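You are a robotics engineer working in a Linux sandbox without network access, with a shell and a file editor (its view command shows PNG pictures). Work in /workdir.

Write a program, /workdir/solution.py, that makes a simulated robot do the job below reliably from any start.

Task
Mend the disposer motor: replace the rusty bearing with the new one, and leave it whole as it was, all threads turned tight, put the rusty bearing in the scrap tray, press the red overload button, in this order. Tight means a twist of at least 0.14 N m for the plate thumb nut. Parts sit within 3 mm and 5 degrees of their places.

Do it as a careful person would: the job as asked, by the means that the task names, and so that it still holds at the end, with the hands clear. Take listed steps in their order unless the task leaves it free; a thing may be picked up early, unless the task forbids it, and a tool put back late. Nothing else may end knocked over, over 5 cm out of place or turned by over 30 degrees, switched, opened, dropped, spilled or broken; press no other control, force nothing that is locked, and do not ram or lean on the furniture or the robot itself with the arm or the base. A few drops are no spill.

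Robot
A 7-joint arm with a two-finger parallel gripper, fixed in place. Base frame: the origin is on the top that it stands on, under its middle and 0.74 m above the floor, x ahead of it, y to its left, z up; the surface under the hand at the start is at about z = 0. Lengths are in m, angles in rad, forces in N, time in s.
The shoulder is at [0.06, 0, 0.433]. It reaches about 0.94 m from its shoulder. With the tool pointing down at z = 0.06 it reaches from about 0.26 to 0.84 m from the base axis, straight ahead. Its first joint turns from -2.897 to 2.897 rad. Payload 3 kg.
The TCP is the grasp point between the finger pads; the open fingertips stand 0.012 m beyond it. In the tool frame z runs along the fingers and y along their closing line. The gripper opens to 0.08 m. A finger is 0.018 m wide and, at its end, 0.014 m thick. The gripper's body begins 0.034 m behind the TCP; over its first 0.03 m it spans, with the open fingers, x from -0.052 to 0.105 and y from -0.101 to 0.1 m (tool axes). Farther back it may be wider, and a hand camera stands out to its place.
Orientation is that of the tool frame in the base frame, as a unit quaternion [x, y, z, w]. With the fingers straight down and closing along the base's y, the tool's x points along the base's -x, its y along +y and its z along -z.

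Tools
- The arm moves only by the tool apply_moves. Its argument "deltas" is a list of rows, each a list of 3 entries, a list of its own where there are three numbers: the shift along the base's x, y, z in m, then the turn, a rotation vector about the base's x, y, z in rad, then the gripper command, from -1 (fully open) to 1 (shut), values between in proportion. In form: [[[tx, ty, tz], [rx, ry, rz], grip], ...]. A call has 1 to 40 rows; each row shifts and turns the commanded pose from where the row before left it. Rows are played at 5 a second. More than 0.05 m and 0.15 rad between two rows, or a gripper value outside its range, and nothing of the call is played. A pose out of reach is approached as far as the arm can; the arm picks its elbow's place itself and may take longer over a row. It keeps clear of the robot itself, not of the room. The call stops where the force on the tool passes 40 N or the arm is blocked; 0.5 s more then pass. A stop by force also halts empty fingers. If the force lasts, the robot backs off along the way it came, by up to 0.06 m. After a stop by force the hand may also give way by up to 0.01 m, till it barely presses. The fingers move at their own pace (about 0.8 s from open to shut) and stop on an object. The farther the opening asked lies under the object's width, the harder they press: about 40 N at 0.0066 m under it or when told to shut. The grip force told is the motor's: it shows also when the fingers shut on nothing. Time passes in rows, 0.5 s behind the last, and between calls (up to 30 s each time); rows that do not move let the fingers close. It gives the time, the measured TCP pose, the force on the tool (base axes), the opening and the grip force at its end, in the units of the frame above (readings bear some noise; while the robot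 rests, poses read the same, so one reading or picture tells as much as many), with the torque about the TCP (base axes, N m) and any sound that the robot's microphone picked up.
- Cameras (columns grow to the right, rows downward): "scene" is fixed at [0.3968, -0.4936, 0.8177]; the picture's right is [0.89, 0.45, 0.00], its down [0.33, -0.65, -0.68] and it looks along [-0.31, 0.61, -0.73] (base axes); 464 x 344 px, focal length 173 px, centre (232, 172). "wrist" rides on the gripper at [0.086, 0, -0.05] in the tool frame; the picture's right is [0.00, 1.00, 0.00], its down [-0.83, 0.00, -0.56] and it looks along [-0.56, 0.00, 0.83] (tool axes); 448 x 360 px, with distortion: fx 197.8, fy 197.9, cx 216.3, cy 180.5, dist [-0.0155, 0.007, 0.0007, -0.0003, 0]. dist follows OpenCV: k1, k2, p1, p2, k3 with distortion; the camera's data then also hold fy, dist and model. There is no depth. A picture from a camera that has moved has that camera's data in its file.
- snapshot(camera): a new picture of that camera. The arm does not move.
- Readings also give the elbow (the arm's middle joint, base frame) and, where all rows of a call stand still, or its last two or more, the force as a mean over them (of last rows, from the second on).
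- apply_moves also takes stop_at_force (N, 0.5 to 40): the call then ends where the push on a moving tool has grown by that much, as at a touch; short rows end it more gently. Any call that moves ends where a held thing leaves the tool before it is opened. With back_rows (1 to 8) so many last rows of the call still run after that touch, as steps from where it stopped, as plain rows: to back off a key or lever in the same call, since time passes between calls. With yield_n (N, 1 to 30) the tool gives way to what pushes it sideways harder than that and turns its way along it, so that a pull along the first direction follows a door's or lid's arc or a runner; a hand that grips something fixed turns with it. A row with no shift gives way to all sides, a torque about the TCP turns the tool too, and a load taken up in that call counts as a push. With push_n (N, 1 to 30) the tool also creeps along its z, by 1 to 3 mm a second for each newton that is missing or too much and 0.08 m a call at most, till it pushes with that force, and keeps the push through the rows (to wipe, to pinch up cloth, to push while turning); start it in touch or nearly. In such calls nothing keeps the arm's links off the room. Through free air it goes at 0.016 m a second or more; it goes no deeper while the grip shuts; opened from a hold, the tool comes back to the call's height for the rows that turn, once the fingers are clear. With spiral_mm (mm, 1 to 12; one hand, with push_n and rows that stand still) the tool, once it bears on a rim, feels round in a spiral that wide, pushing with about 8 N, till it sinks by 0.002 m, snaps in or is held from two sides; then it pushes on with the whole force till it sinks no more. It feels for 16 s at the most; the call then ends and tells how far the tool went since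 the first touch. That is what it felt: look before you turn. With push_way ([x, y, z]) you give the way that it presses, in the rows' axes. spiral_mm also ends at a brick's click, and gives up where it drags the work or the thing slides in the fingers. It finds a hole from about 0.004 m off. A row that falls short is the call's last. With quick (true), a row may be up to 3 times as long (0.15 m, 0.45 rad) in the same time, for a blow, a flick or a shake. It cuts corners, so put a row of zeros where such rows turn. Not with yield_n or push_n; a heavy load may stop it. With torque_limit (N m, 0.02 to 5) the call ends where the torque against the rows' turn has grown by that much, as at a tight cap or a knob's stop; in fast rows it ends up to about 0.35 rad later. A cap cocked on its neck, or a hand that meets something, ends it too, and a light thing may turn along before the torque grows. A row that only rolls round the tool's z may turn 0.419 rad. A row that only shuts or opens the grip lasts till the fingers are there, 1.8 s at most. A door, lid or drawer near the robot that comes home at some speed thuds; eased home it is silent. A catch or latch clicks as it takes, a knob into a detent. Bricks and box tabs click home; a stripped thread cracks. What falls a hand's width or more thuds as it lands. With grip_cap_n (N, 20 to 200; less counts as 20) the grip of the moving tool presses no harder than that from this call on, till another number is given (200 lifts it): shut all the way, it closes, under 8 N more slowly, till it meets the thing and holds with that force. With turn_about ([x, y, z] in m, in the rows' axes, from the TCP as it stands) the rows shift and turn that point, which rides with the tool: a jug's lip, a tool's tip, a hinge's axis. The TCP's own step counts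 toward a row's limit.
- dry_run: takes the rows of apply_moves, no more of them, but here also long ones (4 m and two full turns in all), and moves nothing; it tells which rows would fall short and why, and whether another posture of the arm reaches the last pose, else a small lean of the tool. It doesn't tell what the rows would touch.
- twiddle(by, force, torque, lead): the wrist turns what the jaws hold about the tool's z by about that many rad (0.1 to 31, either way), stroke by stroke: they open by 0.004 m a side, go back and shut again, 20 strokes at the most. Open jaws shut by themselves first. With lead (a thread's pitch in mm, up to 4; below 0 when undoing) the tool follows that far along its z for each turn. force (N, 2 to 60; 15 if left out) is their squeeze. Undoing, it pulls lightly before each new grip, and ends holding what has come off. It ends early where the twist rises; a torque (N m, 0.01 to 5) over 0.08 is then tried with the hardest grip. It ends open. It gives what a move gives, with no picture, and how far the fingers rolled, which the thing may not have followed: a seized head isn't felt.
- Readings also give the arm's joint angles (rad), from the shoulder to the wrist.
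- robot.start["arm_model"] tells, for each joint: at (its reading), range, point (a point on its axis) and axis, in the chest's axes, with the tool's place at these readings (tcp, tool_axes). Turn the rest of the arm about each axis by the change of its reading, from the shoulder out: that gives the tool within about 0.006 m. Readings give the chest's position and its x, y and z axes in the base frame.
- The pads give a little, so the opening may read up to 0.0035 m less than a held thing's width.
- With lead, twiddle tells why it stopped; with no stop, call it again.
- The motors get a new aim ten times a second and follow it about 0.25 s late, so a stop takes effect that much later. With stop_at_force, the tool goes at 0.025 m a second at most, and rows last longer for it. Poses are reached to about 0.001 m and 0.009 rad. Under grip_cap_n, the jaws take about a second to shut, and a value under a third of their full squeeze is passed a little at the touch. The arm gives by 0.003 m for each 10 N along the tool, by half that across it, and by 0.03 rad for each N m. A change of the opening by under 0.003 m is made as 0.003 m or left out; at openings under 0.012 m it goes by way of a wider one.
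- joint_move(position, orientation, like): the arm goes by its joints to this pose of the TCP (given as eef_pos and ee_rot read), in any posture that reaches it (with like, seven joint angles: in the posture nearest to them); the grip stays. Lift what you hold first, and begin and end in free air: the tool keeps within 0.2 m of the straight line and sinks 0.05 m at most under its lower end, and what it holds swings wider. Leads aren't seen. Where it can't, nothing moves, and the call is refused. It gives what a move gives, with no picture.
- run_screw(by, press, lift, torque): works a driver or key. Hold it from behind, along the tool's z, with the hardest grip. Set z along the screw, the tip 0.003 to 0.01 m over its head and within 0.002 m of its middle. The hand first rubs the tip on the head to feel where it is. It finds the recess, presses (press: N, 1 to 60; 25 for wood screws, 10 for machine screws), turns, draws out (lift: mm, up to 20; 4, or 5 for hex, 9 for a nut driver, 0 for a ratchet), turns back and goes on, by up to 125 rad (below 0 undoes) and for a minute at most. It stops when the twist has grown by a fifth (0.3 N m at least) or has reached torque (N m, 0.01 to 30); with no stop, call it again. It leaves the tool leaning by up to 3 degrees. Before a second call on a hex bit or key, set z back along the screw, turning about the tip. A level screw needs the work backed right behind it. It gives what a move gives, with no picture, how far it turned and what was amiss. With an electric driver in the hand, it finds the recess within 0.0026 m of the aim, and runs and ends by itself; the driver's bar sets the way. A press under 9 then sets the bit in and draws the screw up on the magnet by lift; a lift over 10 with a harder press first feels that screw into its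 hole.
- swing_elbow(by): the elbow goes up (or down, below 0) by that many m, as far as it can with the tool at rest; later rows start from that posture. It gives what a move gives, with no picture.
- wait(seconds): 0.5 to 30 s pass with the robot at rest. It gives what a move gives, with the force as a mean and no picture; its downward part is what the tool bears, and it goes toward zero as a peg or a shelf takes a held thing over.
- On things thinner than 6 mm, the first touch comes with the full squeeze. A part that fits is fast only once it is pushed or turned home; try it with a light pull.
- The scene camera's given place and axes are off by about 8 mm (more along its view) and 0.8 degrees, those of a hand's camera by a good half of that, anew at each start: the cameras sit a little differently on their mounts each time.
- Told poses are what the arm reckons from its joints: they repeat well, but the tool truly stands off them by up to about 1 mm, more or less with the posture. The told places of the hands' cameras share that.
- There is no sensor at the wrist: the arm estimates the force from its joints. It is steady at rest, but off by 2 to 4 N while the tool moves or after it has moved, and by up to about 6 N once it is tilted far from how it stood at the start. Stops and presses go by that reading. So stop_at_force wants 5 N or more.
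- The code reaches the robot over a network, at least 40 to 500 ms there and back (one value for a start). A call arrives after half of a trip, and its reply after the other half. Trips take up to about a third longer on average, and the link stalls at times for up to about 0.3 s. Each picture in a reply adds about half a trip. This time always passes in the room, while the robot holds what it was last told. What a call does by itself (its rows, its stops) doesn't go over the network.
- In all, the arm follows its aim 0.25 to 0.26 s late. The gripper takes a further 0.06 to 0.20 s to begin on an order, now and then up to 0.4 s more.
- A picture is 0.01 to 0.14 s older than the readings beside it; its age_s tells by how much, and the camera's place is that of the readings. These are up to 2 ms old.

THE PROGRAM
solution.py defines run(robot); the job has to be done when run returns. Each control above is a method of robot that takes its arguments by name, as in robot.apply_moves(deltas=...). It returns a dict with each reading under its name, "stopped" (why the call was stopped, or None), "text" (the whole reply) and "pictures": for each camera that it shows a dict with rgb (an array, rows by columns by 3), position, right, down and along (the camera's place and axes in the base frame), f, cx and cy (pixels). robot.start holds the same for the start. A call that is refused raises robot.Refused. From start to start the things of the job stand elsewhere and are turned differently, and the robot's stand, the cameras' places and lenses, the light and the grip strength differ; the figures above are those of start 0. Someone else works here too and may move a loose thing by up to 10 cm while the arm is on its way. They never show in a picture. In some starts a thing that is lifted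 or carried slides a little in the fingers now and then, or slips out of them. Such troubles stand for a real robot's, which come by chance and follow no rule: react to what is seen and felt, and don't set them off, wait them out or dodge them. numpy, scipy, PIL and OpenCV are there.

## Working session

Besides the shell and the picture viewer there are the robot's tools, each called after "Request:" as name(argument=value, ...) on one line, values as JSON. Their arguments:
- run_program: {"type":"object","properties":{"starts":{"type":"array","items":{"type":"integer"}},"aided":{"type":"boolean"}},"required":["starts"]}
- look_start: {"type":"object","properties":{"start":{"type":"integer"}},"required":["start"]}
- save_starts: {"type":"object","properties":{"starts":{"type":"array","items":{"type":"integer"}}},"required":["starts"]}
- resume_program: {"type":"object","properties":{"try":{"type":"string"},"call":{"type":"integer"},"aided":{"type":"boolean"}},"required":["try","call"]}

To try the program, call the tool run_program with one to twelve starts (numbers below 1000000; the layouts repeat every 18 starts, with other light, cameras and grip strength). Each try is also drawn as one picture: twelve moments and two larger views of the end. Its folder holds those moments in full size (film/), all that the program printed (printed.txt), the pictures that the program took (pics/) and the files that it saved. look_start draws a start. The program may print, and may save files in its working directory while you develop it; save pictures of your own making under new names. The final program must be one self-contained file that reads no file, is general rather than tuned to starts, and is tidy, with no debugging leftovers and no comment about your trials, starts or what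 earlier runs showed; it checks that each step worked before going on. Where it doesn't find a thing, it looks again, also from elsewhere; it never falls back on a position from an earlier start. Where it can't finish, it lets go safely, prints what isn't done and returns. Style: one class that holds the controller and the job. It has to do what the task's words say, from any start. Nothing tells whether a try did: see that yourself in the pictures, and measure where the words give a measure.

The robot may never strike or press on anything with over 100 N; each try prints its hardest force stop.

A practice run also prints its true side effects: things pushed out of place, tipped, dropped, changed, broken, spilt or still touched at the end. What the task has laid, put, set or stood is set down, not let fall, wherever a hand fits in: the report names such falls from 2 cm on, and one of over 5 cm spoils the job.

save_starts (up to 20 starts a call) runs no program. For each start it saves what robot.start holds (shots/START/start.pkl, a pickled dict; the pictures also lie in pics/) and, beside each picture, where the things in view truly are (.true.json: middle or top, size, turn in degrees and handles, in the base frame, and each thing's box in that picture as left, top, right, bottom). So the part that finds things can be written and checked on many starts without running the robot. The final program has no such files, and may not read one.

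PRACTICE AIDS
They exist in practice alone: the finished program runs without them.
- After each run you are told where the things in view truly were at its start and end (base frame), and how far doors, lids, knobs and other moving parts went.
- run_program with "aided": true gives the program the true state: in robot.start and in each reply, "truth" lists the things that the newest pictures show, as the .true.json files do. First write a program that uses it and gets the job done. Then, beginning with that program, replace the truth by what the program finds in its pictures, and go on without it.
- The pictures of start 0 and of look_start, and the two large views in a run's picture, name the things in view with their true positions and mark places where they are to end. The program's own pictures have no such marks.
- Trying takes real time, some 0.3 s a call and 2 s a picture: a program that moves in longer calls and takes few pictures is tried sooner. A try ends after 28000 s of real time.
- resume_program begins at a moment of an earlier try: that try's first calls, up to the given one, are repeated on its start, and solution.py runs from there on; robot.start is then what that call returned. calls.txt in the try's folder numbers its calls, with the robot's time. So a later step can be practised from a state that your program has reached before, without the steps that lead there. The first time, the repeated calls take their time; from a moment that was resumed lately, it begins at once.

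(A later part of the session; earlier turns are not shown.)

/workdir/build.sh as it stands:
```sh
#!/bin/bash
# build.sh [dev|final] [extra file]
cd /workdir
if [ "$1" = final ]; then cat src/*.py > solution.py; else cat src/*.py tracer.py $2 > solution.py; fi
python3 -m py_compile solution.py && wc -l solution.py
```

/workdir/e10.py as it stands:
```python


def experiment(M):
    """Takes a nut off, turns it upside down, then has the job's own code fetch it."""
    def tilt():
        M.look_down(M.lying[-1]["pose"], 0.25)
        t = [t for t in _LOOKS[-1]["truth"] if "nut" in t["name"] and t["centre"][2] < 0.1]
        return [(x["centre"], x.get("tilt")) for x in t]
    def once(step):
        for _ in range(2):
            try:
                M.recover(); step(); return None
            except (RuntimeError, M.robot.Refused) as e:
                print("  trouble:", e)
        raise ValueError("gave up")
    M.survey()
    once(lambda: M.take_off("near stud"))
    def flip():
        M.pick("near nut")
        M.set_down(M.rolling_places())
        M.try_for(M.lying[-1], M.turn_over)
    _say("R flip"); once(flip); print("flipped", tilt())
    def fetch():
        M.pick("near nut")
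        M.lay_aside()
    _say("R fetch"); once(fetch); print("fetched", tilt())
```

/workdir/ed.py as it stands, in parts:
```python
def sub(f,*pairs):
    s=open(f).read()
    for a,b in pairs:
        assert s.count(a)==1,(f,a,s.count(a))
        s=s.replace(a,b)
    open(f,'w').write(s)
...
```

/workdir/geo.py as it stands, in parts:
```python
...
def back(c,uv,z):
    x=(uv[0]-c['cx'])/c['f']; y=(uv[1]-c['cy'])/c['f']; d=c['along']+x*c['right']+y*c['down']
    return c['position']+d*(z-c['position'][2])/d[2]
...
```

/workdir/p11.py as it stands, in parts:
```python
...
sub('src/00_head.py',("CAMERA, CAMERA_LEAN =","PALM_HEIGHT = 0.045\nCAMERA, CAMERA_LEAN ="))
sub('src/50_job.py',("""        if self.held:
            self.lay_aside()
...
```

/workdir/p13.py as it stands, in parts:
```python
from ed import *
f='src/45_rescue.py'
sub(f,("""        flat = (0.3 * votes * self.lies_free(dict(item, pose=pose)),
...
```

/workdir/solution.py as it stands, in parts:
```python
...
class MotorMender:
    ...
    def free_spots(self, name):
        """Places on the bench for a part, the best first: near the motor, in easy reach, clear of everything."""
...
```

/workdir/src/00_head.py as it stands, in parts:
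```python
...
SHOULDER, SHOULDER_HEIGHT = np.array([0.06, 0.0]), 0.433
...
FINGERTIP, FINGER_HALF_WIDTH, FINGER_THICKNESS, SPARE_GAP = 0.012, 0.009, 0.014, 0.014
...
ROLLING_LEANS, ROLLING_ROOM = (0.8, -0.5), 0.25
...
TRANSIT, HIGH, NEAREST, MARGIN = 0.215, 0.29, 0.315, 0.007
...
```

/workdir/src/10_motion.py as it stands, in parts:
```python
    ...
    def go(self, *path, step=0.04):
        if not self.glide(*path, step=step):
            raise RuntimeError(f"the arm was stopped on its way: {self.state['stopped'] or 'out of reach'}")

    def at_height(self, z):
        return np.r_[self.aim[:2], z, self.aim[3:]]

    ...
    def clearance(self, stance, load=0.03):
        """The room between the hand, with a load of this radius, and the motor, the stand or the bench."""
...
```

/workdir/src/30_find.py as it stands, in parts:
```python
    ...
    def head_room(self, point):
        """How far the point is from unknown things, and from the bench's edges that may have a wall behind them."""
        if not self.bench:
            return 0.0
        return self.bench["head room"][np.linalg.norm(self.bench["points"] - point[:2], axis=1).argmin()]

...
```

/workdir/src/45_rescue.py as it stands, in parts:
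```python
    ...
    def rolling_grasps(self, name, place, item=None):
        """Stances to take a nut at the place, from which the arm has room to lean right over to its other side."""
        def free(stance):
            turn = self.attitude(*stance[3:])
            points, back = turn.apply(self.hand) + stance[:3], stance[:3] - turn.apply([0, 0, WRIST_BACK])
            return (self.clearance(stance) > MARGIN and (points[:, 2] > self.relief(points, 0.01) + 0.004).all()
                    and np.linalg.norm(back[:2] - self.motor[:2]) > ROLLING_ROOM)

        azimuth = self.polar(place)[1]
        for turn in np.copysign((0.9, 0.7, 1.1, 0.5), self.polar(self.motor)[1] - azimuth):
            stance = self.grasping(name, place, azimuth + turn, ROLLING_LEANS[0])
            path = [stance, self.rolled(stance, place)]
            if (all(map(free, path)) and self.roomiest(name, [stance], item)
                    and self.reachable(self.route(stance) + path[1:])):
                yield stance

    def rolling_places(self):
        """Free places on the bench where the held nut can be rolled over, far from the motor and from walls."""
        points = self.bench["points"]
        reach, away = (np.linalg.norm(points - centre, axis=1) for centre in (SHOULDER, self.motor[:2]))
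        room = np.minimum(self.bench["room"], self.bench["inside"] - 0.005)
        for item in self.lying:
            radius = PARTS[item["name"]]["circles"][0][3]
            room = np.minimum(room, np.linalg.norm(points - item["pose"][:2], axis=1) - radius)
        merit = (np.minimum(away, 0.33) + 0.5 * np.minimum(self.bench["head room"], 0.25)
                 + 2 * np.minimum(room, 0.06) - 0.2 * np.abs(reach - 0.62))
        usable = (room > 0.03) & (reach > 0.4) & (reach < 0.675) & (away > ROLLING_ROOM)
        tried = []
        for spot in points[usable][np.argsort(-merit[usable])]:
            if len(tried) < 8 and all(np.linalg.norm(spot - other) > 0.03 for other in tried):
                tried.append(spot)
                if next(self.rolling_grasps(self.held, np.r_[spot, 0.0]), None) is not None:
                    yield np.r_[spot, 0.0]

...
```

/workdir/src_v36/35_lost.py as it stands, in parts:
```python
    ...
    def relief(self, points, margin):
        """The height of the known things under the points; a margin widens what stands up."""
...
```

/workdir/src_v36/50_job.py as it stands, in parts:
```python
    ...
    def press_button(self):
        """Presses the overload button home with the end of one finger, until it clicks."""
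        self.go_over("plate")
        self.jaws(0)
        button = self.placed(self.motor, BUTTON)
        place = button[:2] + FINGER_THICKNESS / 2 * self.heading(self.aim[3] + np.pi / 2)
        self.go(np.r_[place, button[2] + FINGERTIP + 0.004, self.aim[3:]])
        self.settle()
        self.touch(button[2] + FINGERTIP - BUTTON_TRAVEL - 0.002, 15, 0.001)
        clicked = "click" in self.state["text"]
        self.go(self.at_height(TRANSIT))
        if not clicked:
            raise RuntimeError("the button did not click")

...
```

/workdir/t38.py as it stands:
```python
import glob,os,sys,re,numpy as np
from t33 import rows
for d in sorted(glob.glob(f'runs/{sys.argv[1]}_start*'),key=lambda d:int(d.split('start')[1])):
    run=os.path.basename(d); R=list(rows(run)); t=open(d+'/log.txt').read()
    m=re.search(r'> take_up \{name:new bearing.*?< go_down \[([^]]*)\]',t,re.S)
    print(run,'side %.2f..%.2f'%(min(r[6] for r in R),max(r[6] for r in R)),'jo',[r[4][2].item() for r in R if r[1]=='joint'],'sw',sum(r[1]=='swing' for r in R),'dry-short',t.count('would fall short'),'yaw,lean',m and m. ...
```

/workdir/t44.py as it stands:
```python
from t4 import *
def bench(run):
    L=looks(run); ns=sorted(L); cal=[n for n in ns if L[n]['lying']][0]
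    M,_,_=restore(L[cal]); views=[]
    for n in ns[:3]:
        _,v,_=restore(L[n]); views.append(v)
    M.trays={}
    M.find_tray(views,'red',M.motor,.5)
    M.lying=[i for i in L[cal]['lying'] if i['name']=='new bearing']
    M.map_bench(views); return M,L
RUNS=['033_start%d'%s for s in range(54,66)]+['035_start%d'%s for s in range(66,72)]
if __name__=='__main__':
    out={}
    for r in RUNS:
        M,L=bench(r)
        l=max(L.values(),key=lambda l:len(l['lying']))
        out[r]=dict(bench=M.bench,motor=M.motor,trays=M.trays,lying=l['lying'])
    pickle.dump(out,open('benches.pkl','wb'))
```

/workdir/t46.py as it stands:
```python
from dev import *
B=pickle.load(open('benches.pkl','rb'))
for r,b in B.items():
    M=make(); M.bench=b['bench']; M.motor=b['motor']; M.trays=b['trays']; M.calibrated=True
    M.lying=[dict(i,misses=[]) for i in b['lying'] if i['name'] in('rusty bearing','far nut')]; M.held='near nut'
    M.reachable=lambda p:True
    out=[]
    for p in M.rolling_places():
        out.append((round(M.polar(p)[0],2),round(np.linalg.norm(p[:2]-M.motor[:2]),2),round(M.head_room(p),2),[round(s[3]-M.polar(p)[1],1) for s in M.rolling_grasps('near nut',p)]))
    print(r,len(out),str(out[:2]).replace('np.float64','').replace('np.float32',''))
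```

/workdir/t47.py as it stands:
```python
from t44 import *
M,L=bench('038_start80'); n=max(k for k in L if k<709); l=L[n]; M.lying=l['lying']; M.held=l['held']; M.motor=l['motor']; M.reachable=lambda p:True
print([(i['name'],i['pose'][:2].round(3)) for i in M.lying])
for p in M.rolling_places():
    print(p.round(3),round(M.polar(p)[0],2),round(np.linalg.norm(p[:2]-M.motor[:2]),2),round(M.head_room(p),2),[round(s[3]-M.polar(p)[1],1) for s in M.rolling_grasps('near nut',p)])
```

```bash
cd /workdir && python3 - <<'E'
from ed import *
sub('src/45_rescue.py',
("""                    and np.linalg.norm(back[:2] - self.motor[:2]) > ROLLING_ROOM)""",
 """                    and np.linalg.norm(back[:2] - self.motor[:2]) > ROLLING_ROOM and self.head_room(back) > 0.12)"""),
("""0.5 * np.minimum(self.bench["head room"], 0.25)""","""np.minimum(self.bench["head room"], 0.3)"""))
sub('src/50_job.py',
("""        clicked = "click" in self.state["text"]
""","""        clicked = "click" in self.state["text"]
        self.go(self.at_height(button[2] + FINGERTIP + 0.006), step=0.003)
"""))
E
python3 t46.py; python3 t47.py | sed 's/np.float64//g'
```

```text
033_start54 8 [((0.66), (0.33), (0.42), [(0.9), (0.7), (1.1), (0.5)]), ((0.67), (0.32), (0.38), [(0.9), (0.7), (1.1), (0.5)])]
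033_start55 6 [((0.67), (0.33), (0.41), [(0.9), (0.7), (1.1)]), ((0.67), (0.32), (0.38), [(1.1)])]
033_start56 5 [((0.67), (0.27), (0.43), [(0.9), (0.7), (1.1), (0.5)]), ((0.64), (0.25), (0.42), [(0.9), (0.7), (0.5)])]
033_start57 8 [((0.62), (0.33), (0.4), [(0.9), (0.7), (1.1), (0.5)]), ((0.65), (0.33), (0.38), [(0.9), (0.7), (1.1), (0.5)])]
033_start58 6 [((0.63), (0.33), (0.41), [(0.9), (0.7), (1.1), (0.5)]), ((0.66), (0.33), (0.38), [(0.9), (0.7), (1.1), (0.5)])]
033_start59 7 [((0.67), (0.3), (0.4), [(0.9), (0.7), (1.1), (0.5)]), ((0.64), (0.27), (0.4), [(0.9), (0.7), (1.1), (0.5)])]
033_start60 8 [((0.62), (0.33), (0.42), [(0.9), (0.7), (1.1), (0.5)]), ((0.65), (0.34), (0.41), [(0.9), (0.7), (0.5)])]
033_start61 8 [((0.66), (0.33), (0.46), [(0.9), (0.7), (1.1), (0.5)]), ((0.67), (0.33), (0.43), [(0.9), (0.7), (1.1), (0.5)])]
033_start62 7 [((0.67), (0.29), (0.48), [(0.9), (0.7), (1.1), (0.5)]), ((0.67), (0.27), (0.46), [(1.1)])]
033_start63 0 []
033_start64 8 [((0.62), (0.34), (0.36), [(0.9), (0.7), (1.1), (0.5)]), ((0.62), (0.37), (0.43), [(0.9), (0.7), (1.1), (0.5)])]
033_start65 4 [((0.64), (0.25), (0.3), [(0.9), (0.7), (0.5)]), ((0.67), (0.27), (0.28), [(0.9), (0.7), (1.1), (0.5)])]
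035_start66 7 [((0.65), (0.33), (0.42), [(0.9), (0.7), (1.1), (0.5)]), ((0.67), (0.33), (0.4), [(0.9), (0.7), (1.1), (0.5)])]
035_start67 7 [((0.62), (0.34), (0.41), [(0.9), (0.7), (1.1), (0.5)]), ((0.63), (0.33), (0.37), [(0.9), (0.7), (1.1), (0.5)])]
035_start68 8 [((0.67), (0.33), (0.4), [(0.9), (0.7), (1.1), (0.5)]), ((0.64), (0.32), (0.41), [(0.9), (0.7), (1.1), (0.5)])]
035_start69 3 [((0.67), (0.27), (0.38), [(0.9), (0.7), (1.1), (0.5)]), ((0.64), (0.26), (0.39), [(0.9), (0.7), (0.5)])]
035_start70 6 [((0.62), (0.33), (0.39), [(0.9), (0.7), (1.1), (0.5)]), ((0.64), (0.33), (0.36), [(0.9), (0.7), (1.1), (0.5)])]
035_start71 6 [((0.67), (0.33), (0.45), [(0.9), (0.7), (1.1), (0.5)]), ((0.64), (0.31), (0.45), [(0.9), (0.7), (1.1), (0.5)])]
[('rusty bearing', array([ 0.642, -0.133]))]
[ 0.722 -0.108  0.   ] 0.67 0.29 0.41 [(0.9), (0.7), (1.1), (0.5)]
[ 0.73  -0.076  0.   ] 0.67 0.27 0.38 [(1.1)]
[ 0.698 -0.084  0.   ] 0.64 0.25 0.39 [(0.9), (0.7), (1.1)]
[ 0.698 -0.132  0.   ] 0.65 0.29 0.44 [(0.9), (0.7), (1.1), (0.5)]
[0.042 0.492 0.   ] 0.49 0.62 0.22 [(-0.9), (-0.7), (-0.5)]
[0.01  0.484 0.   ] 0.49 0.64 0.22 [(-0.9), (-0.7), (-1.1)]
[-0.022  0.476  0.   ] 0.48 0.66 0.21 [(-0.9), (-1.1)]
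```

```bash
cd /workdir && python3 - <<'E'
from ed import *
sub('src/45_rescue.py',
("def free(stance):","def free(stance, room):"),
("self.head_room(back) > 0.12)","self.head_room(back) > room)"),
("all(map(free, path))","all(map(free, path, (0.16, 0.05)))"))
E
python3 t46.py | cut -c1-150; python3 t47.py | sed 's/np.float64//g'
```

```text
033_start54 8 [((0.66), (0.33), (0.42), [(0.9), (0.7), (1.1), (0.5)]), ((0.67), (0.32), (0.38), [(0.9), (0.7), (1.1), (0.5)])]
033_start55 6 [((0.67), (0.33), (0.41), [(0.9), (0.7), (1.1)]), ((0.67), (0.32), (0.38), [(1.1)])]
033_start56 5 [((0.67), (0.27), (0.43), [(0.9), (0.7), (1.1), (0.5)]), ((0.64), (0.25), (0.42), [(0.9), (0.7), (0.5)])]
033_start57 8 [((0.62), (0.33), (0.4), [(0.9), (0.7), (1.1), (0.5)]), ((0.65), (0.33), (0.38), [(0.9), (0.7), (1.1), (0.5)])]
033_start58 6 [((0.63), (0.33), (0.41), [(0.9), (0.7), (1.1), (0.5)]), ((0.66), (0.33), (0.38), [(0.9), (0.7), (1.1), (0.5)])]
033_start59 7 [((0.67), (0.3), (0.4), [(0.9), (0.7), (1.1), (0.5)]), ((0.64), (0.27), (0.4), [(0.9), (0.7), (1.1), (0.5)])]
033_start60 8 [((0.62), (0.33), (0.42), [(0.9), (0.7), (1.1), (0.5)]), ((0.65), (0.34), (0.41), [(0.9), (0.7), (0.5)])]
033_start61 8 [((0.66), (0.33), (0.46), [(0.9), (0.7), (1.1), (0.5)]), ((0.67), (0.33), (0.43), [(0.9), (0.7), (1.1), (0.5)])]
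033_start62 6 [((0.67), (0.29), (0.48), [(0.9), (0.7), (1.1), (0.5)]), ((0.67), (0.27), (0.46), [(1.1)])]
033_start63 4 [((0.63), (0.31), (0.19), [(1.1)]), ((0.65), (0.34), (0.17), [(0.9), (1.1)])]
033_start64 8 [((0.62), (0.34), (0.36), [(0.9), (0.7), (1.1), (0.5)]), ((0.62), (0.37), (0.43), [(0.9), (0.7), (1.1), (0.5)])]
033_start65 4 [((0.64), (0.25), (0.3), [(0.5)]), ((0.67), (0.27), (0.28), [(0.5)])]
035_start66 7 [((0.65), (0.33), (0.42), [(0.9), (0.7), (1.1), (0.5)]), ((0.67), (0.33), (0.4), [(0.9), (0.7), (1.1), (0.5)])]
035_start67 7 [((0.62), (0.34), (0.41), [(0.9), (0.7), (1.1), (0.5)]), ((0.63), (0.33), (0.37), [(0.9), (0.7), (1.1), (0.5)])]
035_start68 8 [((0.67), (0.33), (0.4), [(0.9), (0.7), (1.1), (0.5)]), ((0.64), (0.32), (0.41), [(0.9), (0.7), (1.1), (0.5)])]
035_start69 3 [((0.67), (0.27), (0.38), [(0.9), (0.7), (1.1), (0.5)]), ((0.64), (0.26), (0.39), [(0.9), (0.7), (0.5)])]
035_start70 6 [((0.62), (0.33), (0.39), [(0.9), (0.7), (1.1), (0.5)]), ((0.64), (0.33), (0.36), [(0.9), (0.7), (1.1), (0.5)])]
035_start71 6 [((0.67), (0.33), (0.45), [(0.9), (0.7), (1.1), (0.5)]), ((0.64), (0.31), (0.45), [(0.9), (0.7), (1.1), (0.5)])]
[('rusty bearing', array([ 0.642, -0.133]))]
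[ 0.722 -0.108  0.   ] 0.67 0.29 0.41 [(0.9), (0.7), (1.1), (0.5)]
[ 0.73  -0.076  0.   ] 0.67 0.27 0.38 [(1.1)]
[ 0.698 -0.084  0.   ] 0.64 0.25 0.39 [(0.9), (0.7), (1.1)]
[ 0.698 -0.132  0.   ] 0.65 0.29 0.44 [(0.9), (0.7), (1.1), (0.5)]
[0.042 0.492 0.   ] 0.49 0.62 0.22 [(-0.5)]
[0.01  0.484 0.   ] 0.49 0.64 0.22 [(-0.9), (-0.7), (-0.5)]
[-0.022  0.476  0.   ] 0.48 0.66 0.21 [(-0.9), (-0.7), (-1.1), (-0.5)]
```

```bash
cd /workdir && python3 - <<'E'
from ed import *
sub('src/45_rescue.py',
("all(map(free, path, (0.16, 0.05)))","all(map(free, path, (0.13, 0.05)))"),
("(reach < 0.675) & (away > ROLLING_ROOM)","(reach < 0.675) & (away > ROLLING_ROOM) & (away < 0.42)"))
E
python3 t46.py | cut -c1-150 | grep -E "63|65|69|62|56"; python3 t47.py | sed 's/np.float64//g'; awk 'length>120' src/*.py
```

```text
033_start56 5 [((0.67), (0.27), (0.43), [(0.9), (0.7), (1.1), (0.5)]), ((0.64), (0.25), (0.42), [(0.9), (0.7), (0.5)])]
033_start57 8 [((0.62), (0.33), (0.4), [(0.9), (0.7), (1.1), (0.5)]), ((0.65), (0.33), (0.38), [(0.9), (0.7), (1.1), (0.5)])]
033_start58 6 [((0.63), (0.33), (0.41), [(0.9), (0.7), (1.1), (0.5)]), ((0.66), (0.33), (0.38), [(0.9), (0.7), (1.1), (0.5)])]
033_start60 8 [((0.62), (0.33), (0.42), [(0.9), (0.7), (1.1), (0.5)]), ((0.65), (0.34), (0.41), [(0.9), (0.7), (0.5)])]
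033_start62 4 [((0.67), (0.29), (0.48), [(0.9), (0.7), (1.1), (0.5)]), ((0.67), (0.27), (0.46), [(1.1)])]
033_start63 4 [((0.63), (0.31), (0.19), [(1.1)]), ((0.65), (0.34), (0.17), [(0.9), (1.1)])]
033_start64 8 [((0.62), (0.34), (0.36), [(0.9), (0.7), (1.1), (0.5)]), ((0.62), (0.37), (0.43), [(0.9), (0.7), (1.1), (0.5)])]
033_start65 4 [((0.64), (0.25), (0.3), [(0.9), (0.7), (0.5)]), ((0.67), (0.27), (0.28), [(0.9), (0.7), (0.5)])]
035_start66 7 [((0.65), (0.33), (0.42), [(0.9), (0.7), (1.1), (0.5)]), ((0.67), (0.33), (0.4), [(0.9), (0.7), (1.1), (0.5)])]
035_start67 7 [((0.62), (0.34), (0.41), [(0.9), (0.7), (1.1), (0.5)]), ((0.63), (0.33), (0.37), [(0.9), (0.7), (1.1), (0.5)])]
035_start69 3 [((0.67), (0.27), (0.38), [(0.9), (0.7), (1.1), (0.5)]), ((0.64), (0.26), (0.39), [(0.9), (0.7), (0.5)])]
035_start70 6 [((0.62), (0.33), (0.39), [(0.9), (0.7), (1.1), (0.5)]), ((0.64), (0.33), (0.36), [(0.9), (0.7), (1.1), (0.5)])]
[('rusty bearing', array([ 0.642, -0.133]))]
[ 0.722 -0.108  0.   ] 0.67 0.29 0.41 [(0.9), (0.7), (1.1), (0.5)]
[ 0.73  -0.076  0.   ] 0.67 0.27 0.38 [(1.1)]
[ 0.698 -0.084  0.   ] 0.64 0.25 0.39 [(0.9), (0.7), (1.1)]
[ 0.698 -0.132  0.   ] 0.65 0.29 0.44 [(0.9), (0.7), (1.1), (0.5)]
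```

```bash
cd /workdir && ./build.sh dev e10.py
```

```text
1839 solution.py
```

Request:
run_program(starts=[74,80,81,83,87], aided=true)

```text
start 74: the program ran to its end; ended at 211 s after 117 calls; force stops 0; side effects: jam nut0 is still touched; picture: runs/039_start74/film.png
truly, at the start (base frame, m): jammed disposer motor middle [0.272, 0.494, 0.083], turned 55.0 degrees; new bearing middle [0.057, 0.248, 0.01], turned 36.0 degrees; motor end plate middle [0.272, 0.494, 0.16], turned 55.0 degrees; plate thumb nut middle [0.232, 0.438, 0.16], turned 55.0 degrees; plate thumb nut middle [0.312, 0.55, 0.16], turned 55.0 degrees; jam scrap top [0.371, 0.698, 0.004], turned 66.0 degrees
truly, at the end (base frame, m): jammed disposer motor middle [0.272, 0.494, 0.083], turned 55.0 degrees; new bearing middle [0.057, 0.248, 0.01], turned 36.0 degrees; motor end plate middle [0.272, 0.494, 0.16], turned 55.0 degrees; plate thumb nut middle [0.432, 0.359, 0.206], turned -88.0 degrees; plate thumb nut middle [0.312, 0.55, 0.16], turned 55.0 degrees; jam scrap top [0.371, 0.698, 0.004], turned 66.0 degrees; red overload button middle [0.332, 0.488, 0.153], slid to -0.0 (shut 0.0, open 0.004); scrap tray middle [0.371, 0.698, 0.011], turned 66.0 degrees; spare bearing tray middle [0.057, 0.248, 0.006], turned 36.0 degrees
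truly, parts that move: red overload button slides from 0 (shut) to 4 (open) mm: -0 at the start, -0 to -0 on the way, -0 at the end
  trouble: the hand finds no way down to the place
EXC StopIteration()

start 80: the program ran to its end; ended at 413 s after 273 calls; force stops 0; side effects: none; picture: runs/039_start80/film.png
truly, at the start (base frame, m): jammed disposer motor middle [0.523, 0.099, 0.083], turned -55.0 degrees; new bearing middle [0.239, 0.109, 0.01], turned -17.0 degrees; motor end plate middle [0.523, 0.099, 0.16], turned -55.0 degrees; plate thumb nut middle [0.483, 0.155, 0.16], turned -55.0 degrees; plate thumb nut middle [0.563, 0.043, 0.16], turned -55.0 degrees; jam scrap top [0.753, 0.209, 0.004], turned 5.0 degrees; red overload button middle [0.498, 0.044, 0.153], slid to -0.0 (shut 0.0, open 0.004)
truly, at the end (base frame, m): jammed disposer motor middle [0.523, 0.099, 0.083], turned -55.0 degrees; new bearing middle [0.239, 0.109, 0.01], turned -17.0 degrees; motor end plate middle [0.523, 0.099, 0.16], turned -55.0 degrees; plate thumb nut middle [0.586, -0.101, 0.006], turned -130.0 degrees; plate thumb nut middle [0.563, 0.043, 0.16], turned -55.0 degrees; jam scrap top [0.753, 0.209, 0.004], turned 5.0 degrees; red overload button middle [0.498, 0.044, 0.153], slid to -0.0 (shut 0.0, open 0.004); scrap tray middle [0.753, 0.209, 0.011], turned 5.0 degrees
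truly, parts that move: red overload button slides from 0 (shut) to 4 (open) mm: -0 at the start, -0 to -0 on the way, -0 at the end
  trouble: the near nut slipped out of the fingers
flipped [([0.721, -0.112, 0.006], 180)]
  trouble: the near nut slipped out of the fingers
fetched [([0.586, -0.101, 0.006], 0)]

start 81: the program ran to its end; ended at 356 s after 212 calls; force stops 0; side effects: none; picture: runs/039_start81/film.png
truly, at the start (base frame, m): jammed disposer motor middle [0.411, -0.142, 0.083], turned -64.0 degrees; new bearing middle [0.3, 0.056, 0.01], turned -16.0 degrees; motor end plate middle [0.411, -0.142, 0.16], turned -64.0 degrees; plate thumb nut middle [0.381, -0.08, 0.16], turned -64.0 degrees; plate thumb nut middle [0.442, -0.203, 0.16], turned -64.0 degrees; jam scrap top [0.627, -0.295, 0.004], turned -14.0 degrees; red overload button middle [0.378, -0.191, 0.153], slid to -0.0 (shut 0.0, open 0.004); spare bearing tray middle [0.3, 0.056, 0.006], turned -16.0 degrees; blue work t-shirt middle [0.551, 0.124, 0.04], its own corners (two of the hem, then the upper outer ends) [[0.461, 0.048, 0.002], [0.545, 0.145, 0.002], [0.553, -0.021, 0.002], [0.449, 0.122, 0.001]], the middle of its top edge [0.662, 0.202, 0.005], 13% lying open
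truly, at the end (base frame, m): jammed disposer motor middle [0.411, -0.141, 0.083], turned -64.0 degrees; new bearing middle [0.3, 0.056, 0.01], turned -16.0 degrees; motor end plate middle [0.411, -0.141, 0.16], turned -64.0 degrees; plate thumb nut middle [0.3, -0.326, 0.006], turned -19.0 degrees; plate thumb nut middle [0.442, -0.203, 0.16], turned -64.0 degrees; jam scrap top [0.627, -0.295, 0.004], turned -14.0 degrees; red overload button middle [0.378, -0.191, 0.153], slid to -0.0 (shut 0.0, open 0.004); scrap tray middle [0.627, -0.295, 0.011], turned -14.0 degrees
truly, parts that move: red overload button slides from 0 (shut) to 4 (open) mm: -0 at the start, -0 to -0 on the way, -0 at the end
flipped [([0.433, -0.494, 0.006], 180)]
fetched [([0.3, -0.326, 0.006], 0)]

start 83: the program ran to its end; ended at 199 s after 109 calls; force stops 0; side effects: jam nut0 is still touched; picture: runs/039_start83/film.png
truly, at the start (base frame, m): jammed disposer motor middle [0.276, 0.47, 0.083], turned 65.0 degrees; new bearing middle [-0.009, 0.279, 0.01], turned 51.0 degrees; motor end plate middle [0.276, 0.47, 0.16], turned 65.0 degrees; plate thumb nut middle [0.246, 0.408, 0.16], turned 65.0 degrees; plate thumb nut middle [0.306, 0.532, 0.16], turned 65.0 degrees; jam scrap top [0.432, 0.621, 0.004], turned 45.0 degrees
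truly, at the end (base frame, m): jammed disposer motor middle [0.276, 0.47, 0.083], turned 65.0 degrees; new bearing middle [-0.009, 0.279, 0.01], turned 51.0 degrees; motor end plate middle [0.276, 0.47, 0.16], turned 65.0 degrees; plate thumb nut middle [0.443, 0.344, 0.206], turned -32.0 degrees; plate thumb nut middle [0.305, 0.532, 0.16], turned 65.0 degrees; jam scrap top [0.432, 0.621, 0.004], turned 45.0 degrees; red overload button middle [0.336, 0.475, 0.153], slid to -0.0 (shut 0.0, open 0.004); scrap tray middle [0.432, 0.621, 0.011], turned 45.0 degrees
truly, parts that move: red overload button slides from 0 (shut) to 4 (open) mm: -0 at the start, -0 to -0 on the way, -0 at the end
  trouble: the hand finds no way down to the place
EXC StopIteration()

start 87: the program ran to its end; ended at 244 s after 155 calls; force stops 0; side effects: none; picture: runs/039_start87/film.png
truly, at the start (base frame, m): jammed disposer motor middle [0.563, 0.109, 0.083], turned 44.0 degrees; new bearing middle [0.299, 0.119, 0.01], turned 27.0 degrees; motor end plate middle [0.563, 0.109, 0.16], turned 44.0 degrees; plate thumb nut middle [0.514, 0.061, 0.16], turned 44.0 degrees; plate thumb nut middle [0.613, 0.157, 0.16], turned 44.0 degrees; jam scrap top [0.793, 0.153, 0.004], turned 19.0 degrees
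truly, at the end (base frame, m): jammed disposer motor middle [0.563, 0.109, 0.083], turned 44.0 degrees; new bearing middle [0.299, 0.119, 0.01], turned 27.0 degrees; motor end plate middle [0.563, 0.109, 0.16], turned 44.0 degrees; plate thumb nut middle [0.724, -0.115, 0.006], turned -32.0 degrees; jam scrap top [0.793, 0.153, 0.004], turned 19.0 degrees; scrap tray middle [0.793, 0.153, 0.011], turned 19.0 degrees
truly, parts that move: red overload button slides from 0 (shut) to 4 (open) mm: -0 at the start, -0 to -0 on the way, -0 at the end
  trouble: the near nut slipped out of the fingers
  trouble: the near nut slipped out of the fingers
EXC ValueError('gave up')
```

```bash
cd /workdir; python3 t38.py 039 | cut -c1-200; cat src/20_vision.py
```

```text
039_start74 side -0.17..0.03 jo [] sw 0 dry-short 0 yaw,lean None !! [] 
039_start80 side -0.15..0.09 jo [] sw 0 dry-short 10 yaw,lean None !! [] 
039_start81 side -0.16..0.10 jo [] sw 0 dry-short 0 yaw,lean None !! [] 
039_start83 side -0.07..0.03 jo [] sw 0 dry-short 0 yaw,lean None !! [] 
039_start87 side -0.06..0.03 jo [] sw 0 dry-short 4 yaw,lean None !! [] 
    # ------------------------------------------------------------------ pictures

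    @staticmethod
    def develop(picture, gap=0.08):
        """A picture with its colour cast removed, as Lab and as hue and saturation."""
        rgb = picture["rgb"].astype(np.float32) / 255
        soft = cv2.GaussianBlur(rgb, (0, 0), 1.5)[::3, ::3].reshape(-1, 3)
        top = soft.max(1)
        grey = soft[(top > 0.15) & (top < 0.95) & (top - soft.min(1) < 0.3 * top)]
        if len(grey) > 200:
            rgb = rgb / np.median(grey / grey.mean(1, keepdims=True), axis=0).astype(np.float32)
        rgb = np.clip(rgb, 0, 1)
        hsv = cv2.cvtColor(cv2.GaussianBlur(rgb, (0, 0), 0.7), cv2.COLOR_RGB2HSV)
        return {
            "lab": cv2.GaussianBlur(cv2.cvtColor(rgb, cv2.COLOR_RGB2Lab), (0, 0), 0.6),
            "hsv": hsv,
            "axes": Rotation.from_matrix(
                np.column_stack([picture[k] for k in ("right", "down", "along")])).as_matrix(),
            "origin": np.array(picture["position"], float),
            "focal": (picture["f"], picture.get("fy", picture["f"])),
            "centre": (picture["cx"], picture["cy"]),
            "dist": picture.get("dist", np.zeros(5)),
            "gap": gap,
        }

    def camera(self, view, mount=None):
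        """The camera's true place and axes: the told ones with the mount's error taken out."""
        if view["gap"] is None:
            return view["origin"], view["axes"]
        mount = self.mount if mount is None else mount
        return (view["origin"] + view["axes"] @ mount[:3],
                view["axes"] @ Rotation.from_rotvec(mount[3:]).as_matrix())

    def project(self, view, points, mount=None):
        origin, axes = self.camera(view, mount)
        local = (np.asarray(points) - origin) @ axes
        depth = np.maximum(local[..., 2], 1e-4)
        x, y = np.clip(local[..., 0] / depth, -3, 3), np.clip(local[..., 1] / depth, -3, 3)
        k1, k2, p1, p2, k3 = view["dist"]
        rr = x * x + y * y
        scale = 1 + rr * (k1 + rr * (k2 + rr * k3))
        u = x * scale + 2 * p1 * x * y + p2 * (rr + 2 * x * x)
        v = y * scale + 2 * p2 * x * y + p1 * (rr + 2 * y * y)
        return np.stack([u, v], -1) * view["focal"] + view["centre"]

    @staticmethod
    def in_sight(view, pixels):
        """Which pixels lie inside the picture and clear of the fingers."""
        rows, cols = view["lab"].shape[:2]
        u, v = pixels[..., 0], pixels[..., 1]
        seen = (u > 3) & (u < cols - 4) & (v > 3) & (v < rows - 4)
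        if view["gap"] is not None:
            x = np.abs(u - view["centre"][0]) / view["focal"][0]
            y = (v - view["centre"][1]) / view["focal"][1]
            inner = 5 * view["gap"]
            fingers = (y > 0.28) & (x > inner - 0.07) & (x < inner + 0.24 + 1.3 * (y - 0.28))
            seen &= ~fingers & (y < 0.78)
        return seen

    @staticmethod
    def sample(image, pixels):
        """The image's values at these pixels, interpolated."""
        flat = pixels.reshape(-1, 2).astype(np.float32)
        count = len(flat)
        flat = np.resize(flat, (count // 1024 + 1, 1024, 2))
        values = cv2.remap(image, flat, None, cv2.INTER_LINEAR, borderMode=cv2.BORDER_REPLICATE)
        return values.reshape(-1, *image.shape[2:])[:count].reshape(pixels.shape[:-1] + image.shape[2:])

    @staticmethod
    def tint(view, colour):
        """How well each pixel has the named colour, from 0 to 1."""
        hue, spread, least, most = COLOURS[colour]
        h, s, v = cv2.split(view["hsv"])
        off = np.abs((h - hue + 180) % 360 - 180)
        return (np.clip((spread - off) / 5 + 1, 0, 1) * np.clip(np.minimum(s - least, most - s) / 0.12 + 1, 0, 1)
                * np.clip(v / 0.05 - 1, 0, 1)).astype(np.float32)

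    # ------------------------------------------------------------------ outlines

    @staticmethod
    def outline(shape):
        """Points along a shape's edges and the edges' directions, in the shape's frame."""
        points, tangents = [], []
        for x, y, z, radius in shape["circles"]:
            angle = np.linspace(0, 2 * np.pi, int(np.clip(radius * 3500, 28, 130)), endpoint=False)
            cos, sin = np.cos(angle), np.sin(angle)
            points.append(np.column_stack([x + radius * cos, y + radius * sin, z + 0 * cos]))
            tangents.append(np.column_stack([-sin, cos, 0 * cos]))
        for x0, x1, y0, y1, z in shape.get("boxes", ()):
            corners = np.array([[x0, y0, z], [x1, y0, z], [x1, y1, z], [x0, y1, z]])
            for start, side in zip(corners, np.roll(corners, -1, 0) - corners):
                length = np.linalg.norm(side)
                share = np.linspace(0.07, 0.93, int(np.clip(length * 400, 8, 30)))
                points.append(start + share[:, None] * side)
                tangents.append(np.tile(side / length, (len(share), 1)))
        return np.vstack(points), np.vstack(tangents)

    @staticmethod
    def turn(pose):
        """The rotation of a pose [x, y, z, yaw, tilt about x, tilt about y]."""
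        return (Rotation.from_rotvec([pose[4], pose[5], 0]) * Rotation.from_euler("z", pose[3])).as_matrix()

    def placed(self, pose, points):
        return np.asarray(points) @ self.turn(pose).T + pose[:3]

    def edges(self, view, shape, pose, mount=None, held=False):
        """The outline points that the view can show, with their pixels and the normals there."""
        points, tangents = self.outline(shape)
        eye = (self.camera(view, mount)[0] - pose[:3]) @ self.turn(pose)
        seen = np.ones(len(points), bool)
        slope = (eye - points)[:, :2] / np.maximum(eye[2] - points[:, 2:], 1e-4)
        for x, y, low, high, radius in shape["solids"]:
            first = np.maximum(low - points[:, 2], 0.0003)
            last = high - points[:, 2]
            offset = points[:, :2] - (x, y)
            rise = np.clip(-(offset * slope).sum(1) / ((slope ** 2).sum(1) + 1e-9), first, last)
            seen &= (last < first) | (np.linalg.norm(offset + slope * rise[:, None], axis=1) > radius)
        pixels = self.project(view, self.placed(pose, points), mount)
        along = self.project(view, self.placed(pose, points + 1e-4 * tangents), mount) - pixels
        normals = along[:, ::-1] * (1, -1) / (np.linalg.norm(along, axis=1, keepdims=True) + 1e-12)
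        if held:
            seen &= (np.abs(normals[:, 1]) > 0.45) | (np.hypot(*points[:, :2].T) < 0.4 * view["gap"])
        else:
            seen &= self.in_sight(view, pixels)
        return points[seen], pixels[seen], normals[seen]

    def contrast(self, view, pixels, normals, reach):
        """The colour step across each pixel along its normal, per pixel of distance."""
        step = self.sample(view["lab"], pixels + reach * normals) - self.sample(view["lab"], pixels - reach * normals)
        return np.linalg.norm(step, axis=-1) / (2 * reach)

    def snap(self, view, shape, pose, spread, step, held=False):
        """The pose, shifted within the spread, at which the outline lies best on the picture's edges."""
        points, _, normals = self.edges(view, shape, pose, held=held)
        if len(points) < 12:
            return pose
        thin = slice(None, None, len(points) // 220 + 1)
        points, normals = self.placed(pose, points[thin]), normals[thin]
        ticks = [np.arange(-int(s / step), int(s / step) + 1) * step for s in spread]
        shifts = np.stack(np.meshgrid(*ticks), -1).reshape(-1, 3)
        if held:
            shifts = shifts @ view["tool"].T
        pixels = self.project(view, points + shifts[:, None])
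        score = np.tanh(self.contrast(view, pixels, normals, 1.0) / 4).mean(1)
        return pose + np.r_[shifts[np.argmax(score)], 0, 0, 0]

    def measure(self, view, shape, pose, reach, mount=None, held=False):
        """For each outline point, the nearest clear edge of the picture along its normal."""
        points, pixels, normals = self.edges(view, shape, pose, mount, held)
        if not len(points):
            return points, pixels, normals, np.zeros(0)
        offsets = np.arange(-reach - 0.5, reach + 0.6, 0.5)
        across = pixels[:, None] + offsets[:, None] * normals[:, None]
        steps = self.contrast(view, across, normals[:, None], 0.6)
        peak = (steps[:, 1:-1] >= steps[:, :-2]) & (steps[:, 1:-1] > steps[:, 2:])
        merit = peak * np.tanh(steps[:, 1:-1] / 8) * np.exp(-0.5 * (offsets[1:-1] / (0.6 * reach)) ** 2)
        index = np.arange(len(points))
        best = merit.argmax(1)
        before, top, after = (steps[index, best + k] for k in range(3))
        exact = offsets[best + 1] + 0.25 * np.clip((after - before) / (2 * top - before - after + 1e-6), -1, 1)
        weight = peak[index, best] * np.clip((top - 0.8) / 2.5, 0, 1)
        return points, pixels + exact[:, None] * normals, normals, weight

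    def fit(self, views, shape, pose, slack, reaches=(3, 2, 1.5, 1.5), mount_slack=np.zeros(6), held=False):
        """Fits a shape's pose, and the camera's mount if that has slack, to the edges in the views.

        Returns the pose, the mount and the share of the outline that lies on an edge.
        """
        start = np.r_[pose, self.mount]
        slack = np.r_[slack, mount_slack]
        basis = np.eye(12)
        if held:
            tool = views[0]["tool"]
            basis[:3, :3], basis[4:6, 4:6] = tool, tool[:2, :2]
        basis = (basis * slack)[:, slack > 0]
        unknown = np.zeros(basis.shape[1])
        share = 0.0
        for reach in reaches:
            state = start + basis @ unknown
            found = [self.measure(view, shape, state[:6], reach, state[6:], held) for view in views]
            weight = np.concatenate([f[3] for f in found])
            if len(weight) < 12:
                return pose, self.mount, 0.0

            def misses(values):
                trial = start + basis @ values
                return np.concatenate([
                    ((self.project(view, self.placed(trial[:6], f[0]), trial[6:]) - f[1]) * f[2]).sum(1)
                    for view, f in zip(views, found)])

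            miss = misses(unknown)
            slopes = np.column_stack([(misses(unknown + 0.01 * e) - miss) / 0.01 for e in np.eye(len(unknown))])
            for _ in range(6):
                firm = weight / (1 + (miss / (0.22 * reach)) ** 2) / EDGE_NOISE ** 2
                change = -np.linalg.solve(slopes.T @ (firm[:, None] * slopes) + np.eye(len(unknown)),
                                          slopes.T @ (firm * miss) + unknown)
                unknown, miss = unknown + change, miss + slopes @ change
            share = float(np.mean(weight * (np.abs(miss) < 0.7)))
        state = start + basis @ unknown
        return state[:6], state[6:], share
```

```bash
cd /workdir && cat > t48.py <<'E'
from t44 import *
for r in ('039_start74','039_start83','037_start56','037_start65'):
    M,L=bench(r); l=L[max(L)]; M.lying=[]; M.held='near nut'; M.motor=l['motor']; M.reachable=lambda p:True
    b=M.bench; p=b['points']; reach=np.linalg.norm(p-SHOULDER,axis=1); away=np.linalg.norm(p-M.motor[:2],axis=1); room=np.minimum(b['room'],b['inside']-.005)
    u=(room>.03)&(reach>.4)&(reach<.675)&(away>.25)&(away<.42)
    print(r,u.sum(),[(p[i].round(2).tolist(),room[i].round(3),b['head room'][i].round(2),away[i].round(2)) for i in np.where(u)[0][np.argsort(-b['head room'][u])][:60:15]])
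    for q in M.rolling_places(): print('  ',q.round(3))
E
python3 t48.py | sed -E 's/np.float(64|32)//g'; tail -5 runs/039_start74/log.txt | cut -c1-200;  grep -A6 "> set_down" runs/039_start74/log.txt | tail -8 | cut -c1-200
```

```text
039_start74 251 [([0.56, 0.45], (0.039), (0.51), (0.29)), ([0.53, 0.47], (0.078), (0.49), (0.26)), ([0.52, 0.44], (0.061), (0.47), (0.25)), ([0.5, 0.4], (0.044), (0.44), (0.25))]
   [0.544 0.462 0.   ]
   [0.52  0.438 0.   ]
   [0.552 0.43  0.   ]
   [0.512 0.406 0.   ]
   [0.496 0.374 0.   ]
039_start83 229 [([0.56, 0.43], (0.033), (0.46), (0.28)), ([0.53, 0.43], (0.05), (0.44), (0.26)), ([0.53, 0.46], (0.073), (0.42), (0.26)), ([0.02, 0.41], (0.048), (0.1), (0.26))]
   [0.549 0.462 0.   ]
   [0.525 0.438 0.   ]
   [0.557 0.43  0.   ]
   [0.525 0.406 0.   ]
037_start56 79 [([0.56, 0.44], (0.033), (0.47), (0.29)), ([0.54, 0.45], (0.05), (0.46), (0.28)), ([0.51, 0.42], (0.055), (0.44), (0.25)), ([0.5, 0.38], (0.033), (0.43), (0.26))]
   [0.544 0.462 0.   ]
   [0.52  0.438 0.   ]
   [0.552 0.43  0.   ]
   [0.512 0.406 0.   ]
   [0.496 0.374 0.   ]
037_start65 227 [([0.52, 0.39], (0.034), (0.35), (0.25)), ([0.53, 0.43], (0.051), (0.31), (0.26)), ([0.53, 0.45], (0.068), (0.29), (0.26)), ([-0.12, 0.37], (0.088), (0.1), (0.41))]
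   [0.532 0.438 0.   ]
   [0.564 0.446 0.   ]
   [0.54 0.47 0.  ]
   [0.524 0.406 0.   ]
    self.try_for(next(item for item in self.lying if item["name"] == name), self.take_up)
                 ~~~~^^^^^^^^^^^^^^^^^^^^^^^^^^^^^^^^^^^^^^^^^^^^^^^^^^^^^
StopIteration

mount [0.0034 0.0017 -0.0082 -0.0160 0.0059 0.0110]
--
> set_down
 !! go_down RuntimeError('the hand finds no way down to the place')
 !! set_down RuntimeError('the hand finds no way down to the place')
Traceback (most recent call last):
  File "solution.py", line 1809, in run
    try: (globals().get("experiment") or MotorMender.mend)(M)
         ~~~~~~~~~~~~~~~~~~~~~~~~~~~~~~~~~~~~~~~~~~~~~~~~~^^^
```

```bash
cd /workdir && grep -n "map_bench\|< survey\|> survey\|> calibrate\|> search\|agreed" runs/039_start74/log.txt | cut -c1-160 | head; cat > t48.py <<'E'
from t44 import *
for r in ('039_start74','039_start83'):
    M,L=bench(r); l=L[max(L)]; M.lying=l['lying']; M.held='near nut'; M.motor=l['motor']; M.fitted=l['fitted']; M.hold=l['hold']; M.reachable=lambda p:True
    print(M.motor,[(i['name'],i['pose']) for i in M.lying],M.trays.keys())
    for q in M.rolling_places(): print('  ',q.round(3))
    print(len(M.free_spots('near nut')))
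E
python3 t48.py; diff <(cat src/*.py) <(head -$(cat src/*.py | wc -l) solution.py) | head; sed -n '/def relief/,/def /p' src/35_lost.py
```

```text
1:> survey
19: > calibrate
44: < agreed_sighting (2.046,[0.0552 0.2474 0.0001 0.0000 0.0000 0.0000])
[ 0.27205444  0.49416845 -0.          0.95327219  0.          0.        ] [('new bearing', array([0.05516852, 0.24742081, 0.004     , 0.        , 0.        , 0.        ]))] dict_keys(['red'])
   [0.544 0.462 0.   ]
   [0.52  0.438 0.   ]
   [0.552 0.43  0.   ]
   [0.512 0.406 0.   ]
   [0.496 0.374 0.   ]
6
[ 0.27660792  0.47016413 -0.          1.12358499  0.          0.        ] [('new bearing', array([-0.01138151,  0.2776013 ,  0.004     ,  0.        ,  0.        ,  0.        ]))] dict_keys(['red'])
   [0.549 0.462 0.   ]
   [0.525 0.438 0.   ]
   [0.557 0.43  0.   ]
   [0.525 0.406 0.   ]
6
    def relief(self, points, margin):
        """The height of the known things under the points; a margin widens what stands up."""
        local = (points[..., :2] - self.motor[:2]) @ self.turn(self.motor)[:2, :2]
        heights = BOARD_TOP * (np.abs(local) < np.add(HOUSING["boxes"][0][1:4:2], margin)).all(-1)
        for colour, tray in self.trays.items():
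            local = (points[..., :2] - tray["middle"]) @ self.unit(tray["sides"]).T
            outside = (np.abs(local) - np.linalg.norm(tray["sides"], axis=1) / 2).max(-1)
            heights = np.maximum(heights, TRAY_RIMS[colour] * (np.abs(outside + 0.001) < 0.0025 + margin))
        rings = [(*self.placed(self.motor, (x, y, 0))[:2], *rest) for x, y, *rest in RELIEF]
        rings += [(*place[:2], -1, c[3], place[2] + c[2]) for name, place in self.known_parts()
                  for c in PARTS[name]["circles"] if c[:2] == (0, 0)]
        for x, y, inner, outer, top in rings:
            radius = np.hypot(points[..., 0] - x, points[..., 1] - y)
            heights = np.maximum(heights, top * ((radius > inner - margin) & (radius < outer + margin)))
        return heights

    def known_parts(self):
```

```bash
cd /workdir && ls runs/039_start74/pics | head -4; python3 - <<'E'
import json,glob
for r in ['033_start%d'%s for s in range(54,66)]+['035_start%d'%s for s in range(66,72)]+['039_start74','039_start83']:
    f=sorted(glob.glob(f'/workdir/runs/{r}/pics/*scene.json'))
    print(r,f and [round(x,2) for x in json.load(open(f[0]))['position']],end='; ')
E
ls shots | tr '\n' ' '
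```

```text
000_scene.json
000_scene.png
000_wrist.json
000_wrist.png
033_start54 [0.4, -0.64, 0.66]; 033_start55 [0.4, -0.64, 0.66]; 033_start56 [0.4, 0.5, 0.82]; 033_start57 [0.22, -0.64, 0.66]; 033_start58 [0.4, 0.64, 0.82]; 033_start59 [0.22, 0.65, 0.82]; 033_start60 [0.4, 0.5, 0.82]; 033_start61 [0.05, -0.64, 0.66]; 033_start62 [0.23, -0.65, 0.66]; 033_start63 [0.06, -0.49, 0.66]; 033_start64 [0.4, -0.64, 0.82]; 033_start65 [0.22, 0.5, 0.82]; 035_start66 [0.05, -0.64, 0.82]; 035_start67 [0.4, -0.49, 0.66]; 035_start68 [0.4, -0.49, 0.82]; 035_start69 [0.4, -0.64, 0.82]; 035_start70 [0.4, 0.64, 0.82]; 035_start71 [0.4, -0.49, 0.82]; 039_start74 [0.22, 0.65, 0.82]; 039_start83 [0.4, 0.64, 0.82]; 0 1 10 11 12 13 14 15 16 17 2 3 4 5 6 7 8 9 
```

```bash
cd /workdir && python3 - <<'E'
from ed import *
sub('t44.py',("    M.trays={}\n","    M.trays={}; M.robot.start['pictures']['scene']['position']=json.load(open(f'/workdir/runs/{run}/pics/000_scene.json'))['position']\n"),
 ("+['035_start%d'%s for s in range(66,72)]","+['035_start%d'%s for s in range(66,72)]+['039_start74','039_start83','038_start76','038_start88','038_start80']"))
sub('src/45_rescue.py',("def free(stance, room):","def free(stance):"),
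("""            return (self.clearance(stance) > MARGIN and (points[:, 2] > self.relief(points, 0.01) + 0.004).all()
                    and np.linalg.norm(back[:2] - self.motor[:2]) > ROLLING_ROOM and self.head_room(back) > room)
""","""            return (self.clearance(stance) > MARGIN and (points[:, 2] > self.relief(points, 0.01) + 0.004).all()
                    and np.linalg.norm(back[:2] - self.motor[:2]) > ROLLING_ROOM
                    and (stance[4] < 0 or self.head_room(back) > 0.12))
"""),
("all(map(free, path, (0.13, 0.05)))","all(map(free, path))"),
("""np.minimum(self.bench["head room"], 0.3)""","""np.minimum(self.bench["elbow room"], 0.3)"""))
E
python3 t44.py; python3 t46.py | cut -c1-150
```

```text
033_start54 8 [((0.66), (0.33), (0.42), [(0.9), (0.7), (1.1), (0.5)]), ((0.67), (0.32), (0.38), [(0.9), (0.7), (1.1), (0.5)])]
033_start55 6 [((0.67), (0.33), (0.41), [(0.9), (0.7), (1.1)]), ((0.67), (0.32), (0.38), [(1.1)])]
033_start56 4 [((0.67), (0.27), (0.07), [(0.9), (0.7), (1.1), (0.5)]), ((0.64), (0.25), (0.07), [(0.9), (0.7), (0.5)])]
033_start57 8 [((0.62), (0.33), (0.4), [(0.9), (0.7), (1.1), (0.5)]), ((0.65), (0.33), (0.38), [(0.9), (0.7), (1.1), (0.5)])]
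033_start58 6 [((0.63), (0.33), (0.07), [(0.9), (0.7), (1.1), (0.5)]), ((0.66), (0.33), (0.09), [(0.9), (0.7), (1.1), (0.5)])]
033_start59 7 [((0.67), (0.3), (0.06), [(0.9), (0.7), (1.1), (0.5)]), ((0.64), (0.27), (0.06), [(0.9), (0.7), (1.1), (0.5)])]
033_start60 8 [((0.62), (0.33), (0.07), [(0.9), (0.7), (1.1), (0.5)]), ((0.65), (0.34), (0.09), [(0.9), (0.7), (0.5)])]
033_start61 8 [((0.66), (0.33), (0.46), [(0.9), (0.7), (1.1), (0.5)]), ((0.67), (0.33), (0.43), [(0.9), (0.7), (1.1), (0.5)])]
033_start62 4 [((0.67), (0.29), (0.48), [(0.9), (0.7), (1.1), (0.5)]), ((0.67), (0.27), (0.46), [(1.1)])]
033_start63 8 [((0.62), (0.33), (0.37), [(0.9), (0.7), (1.1), (0.5)]), ((0.62), (0.36), (0.42), [(0.9), (0.7), (1.1), (0.5)])]
033_start64 8 [((0.62), (0.34), (0.36), [(0.9), (0.7), (1.1), (0.5)]), ((0.62), (0.37), (0.43), [(0.9), (0.7), (1.1), (0.5)])]
033_start65 4 [((0.64), (0.25), (0.07), [(0.9), (0.7), (0.5)]), ((0.67), (0.27), (0.07), [(0.9), (0.7), (1.1), (0.5)])]
035_start66 7 [((0.65), (0.33), (0.42), [(0.9), (0.7), (1.1), (0.5)]), ((0.67), (0.33), (0.4), [(0.9), (0.7), (1.1), (0.5)])]
035_start67 7 [((0.62), (0.34), (0.41), [(0.9), (0.7), (1.1), (0.5)]), ((0.63), (0.33), (0.37), [(0.9), (0.7), (1.1), (0.5)])]
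035_start68 8 [((0.67), (0.33), (0.4), [(0.9), (0.7), (1.1), (0.5)]), ((0.64), (0.32), (0.41), [(0.9), (0.7), (1.1), (0.5)])]
035_start69 3 [((0.67), (0.27), (0.38), [(0.9), (0.7), (1.1), (0.5)]), ((0.64), (0.26), (0.39), [(0.9), (0.7), (0.5)])]
035_start70 6 [((0.62), (0.33), (0.08), [(0.9), (0.7), (1.1), (0.5)]), ((0.64), (0.33), (0.11), [(0.9), (0.7), (1.1), (0.5)])]
035_start71 6 [((0.67), (0.33), (0.45), [(0.9), (0.7), (1.1), (0.5)]), ((0.64), (0.31), (0.45), [(0.9), (0.7), (1.1), (0.5)])]
039_start74 4 [((0.67), (0.27), (0.07), [(0.9), (0.7), (1.1), (0.5)]), ((0.64), (0.25), (0.07), [(0.9), (0.7), (0.5)])]
039_start83 4 [((0.67), (0.27), (0.07), [(0.9), (0.7), (1.1), (0.5)]), ((0.64), (0.25), (0.07), [(0.9), (0.7), (0.5)])]
038_start76 4 [((0.67), (0.37), (0.06), [(0.9), (0.7), (1.1), (0.5)]), ((0.67), (0.34), (0.1), [(0.9), (0.7), (1.1), (0.5)])]
038_start88 7 [((0.62), (0.33), (0.07), [(0.9), (0.7), (1.1), (0.5)]), ((0.64), (0.34), (0.1), [(0.5)])]
038_start80 4 [((0.67), (0.29), (0.41), [(0.9), (0.7), (1.1), (0.5)]), ((0.67), (0.27), (0.38), [(1.1)])]
```

```bash
cd /workdir && sed -i 's/for _ in range(2):/for _ in range(4):/; s/        M.pick("near nut")\r\?$/        M.held or M.pick("near nut")/' e10.py && ./build.sh dev e10.py
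```

```text
1840 solution.py
```

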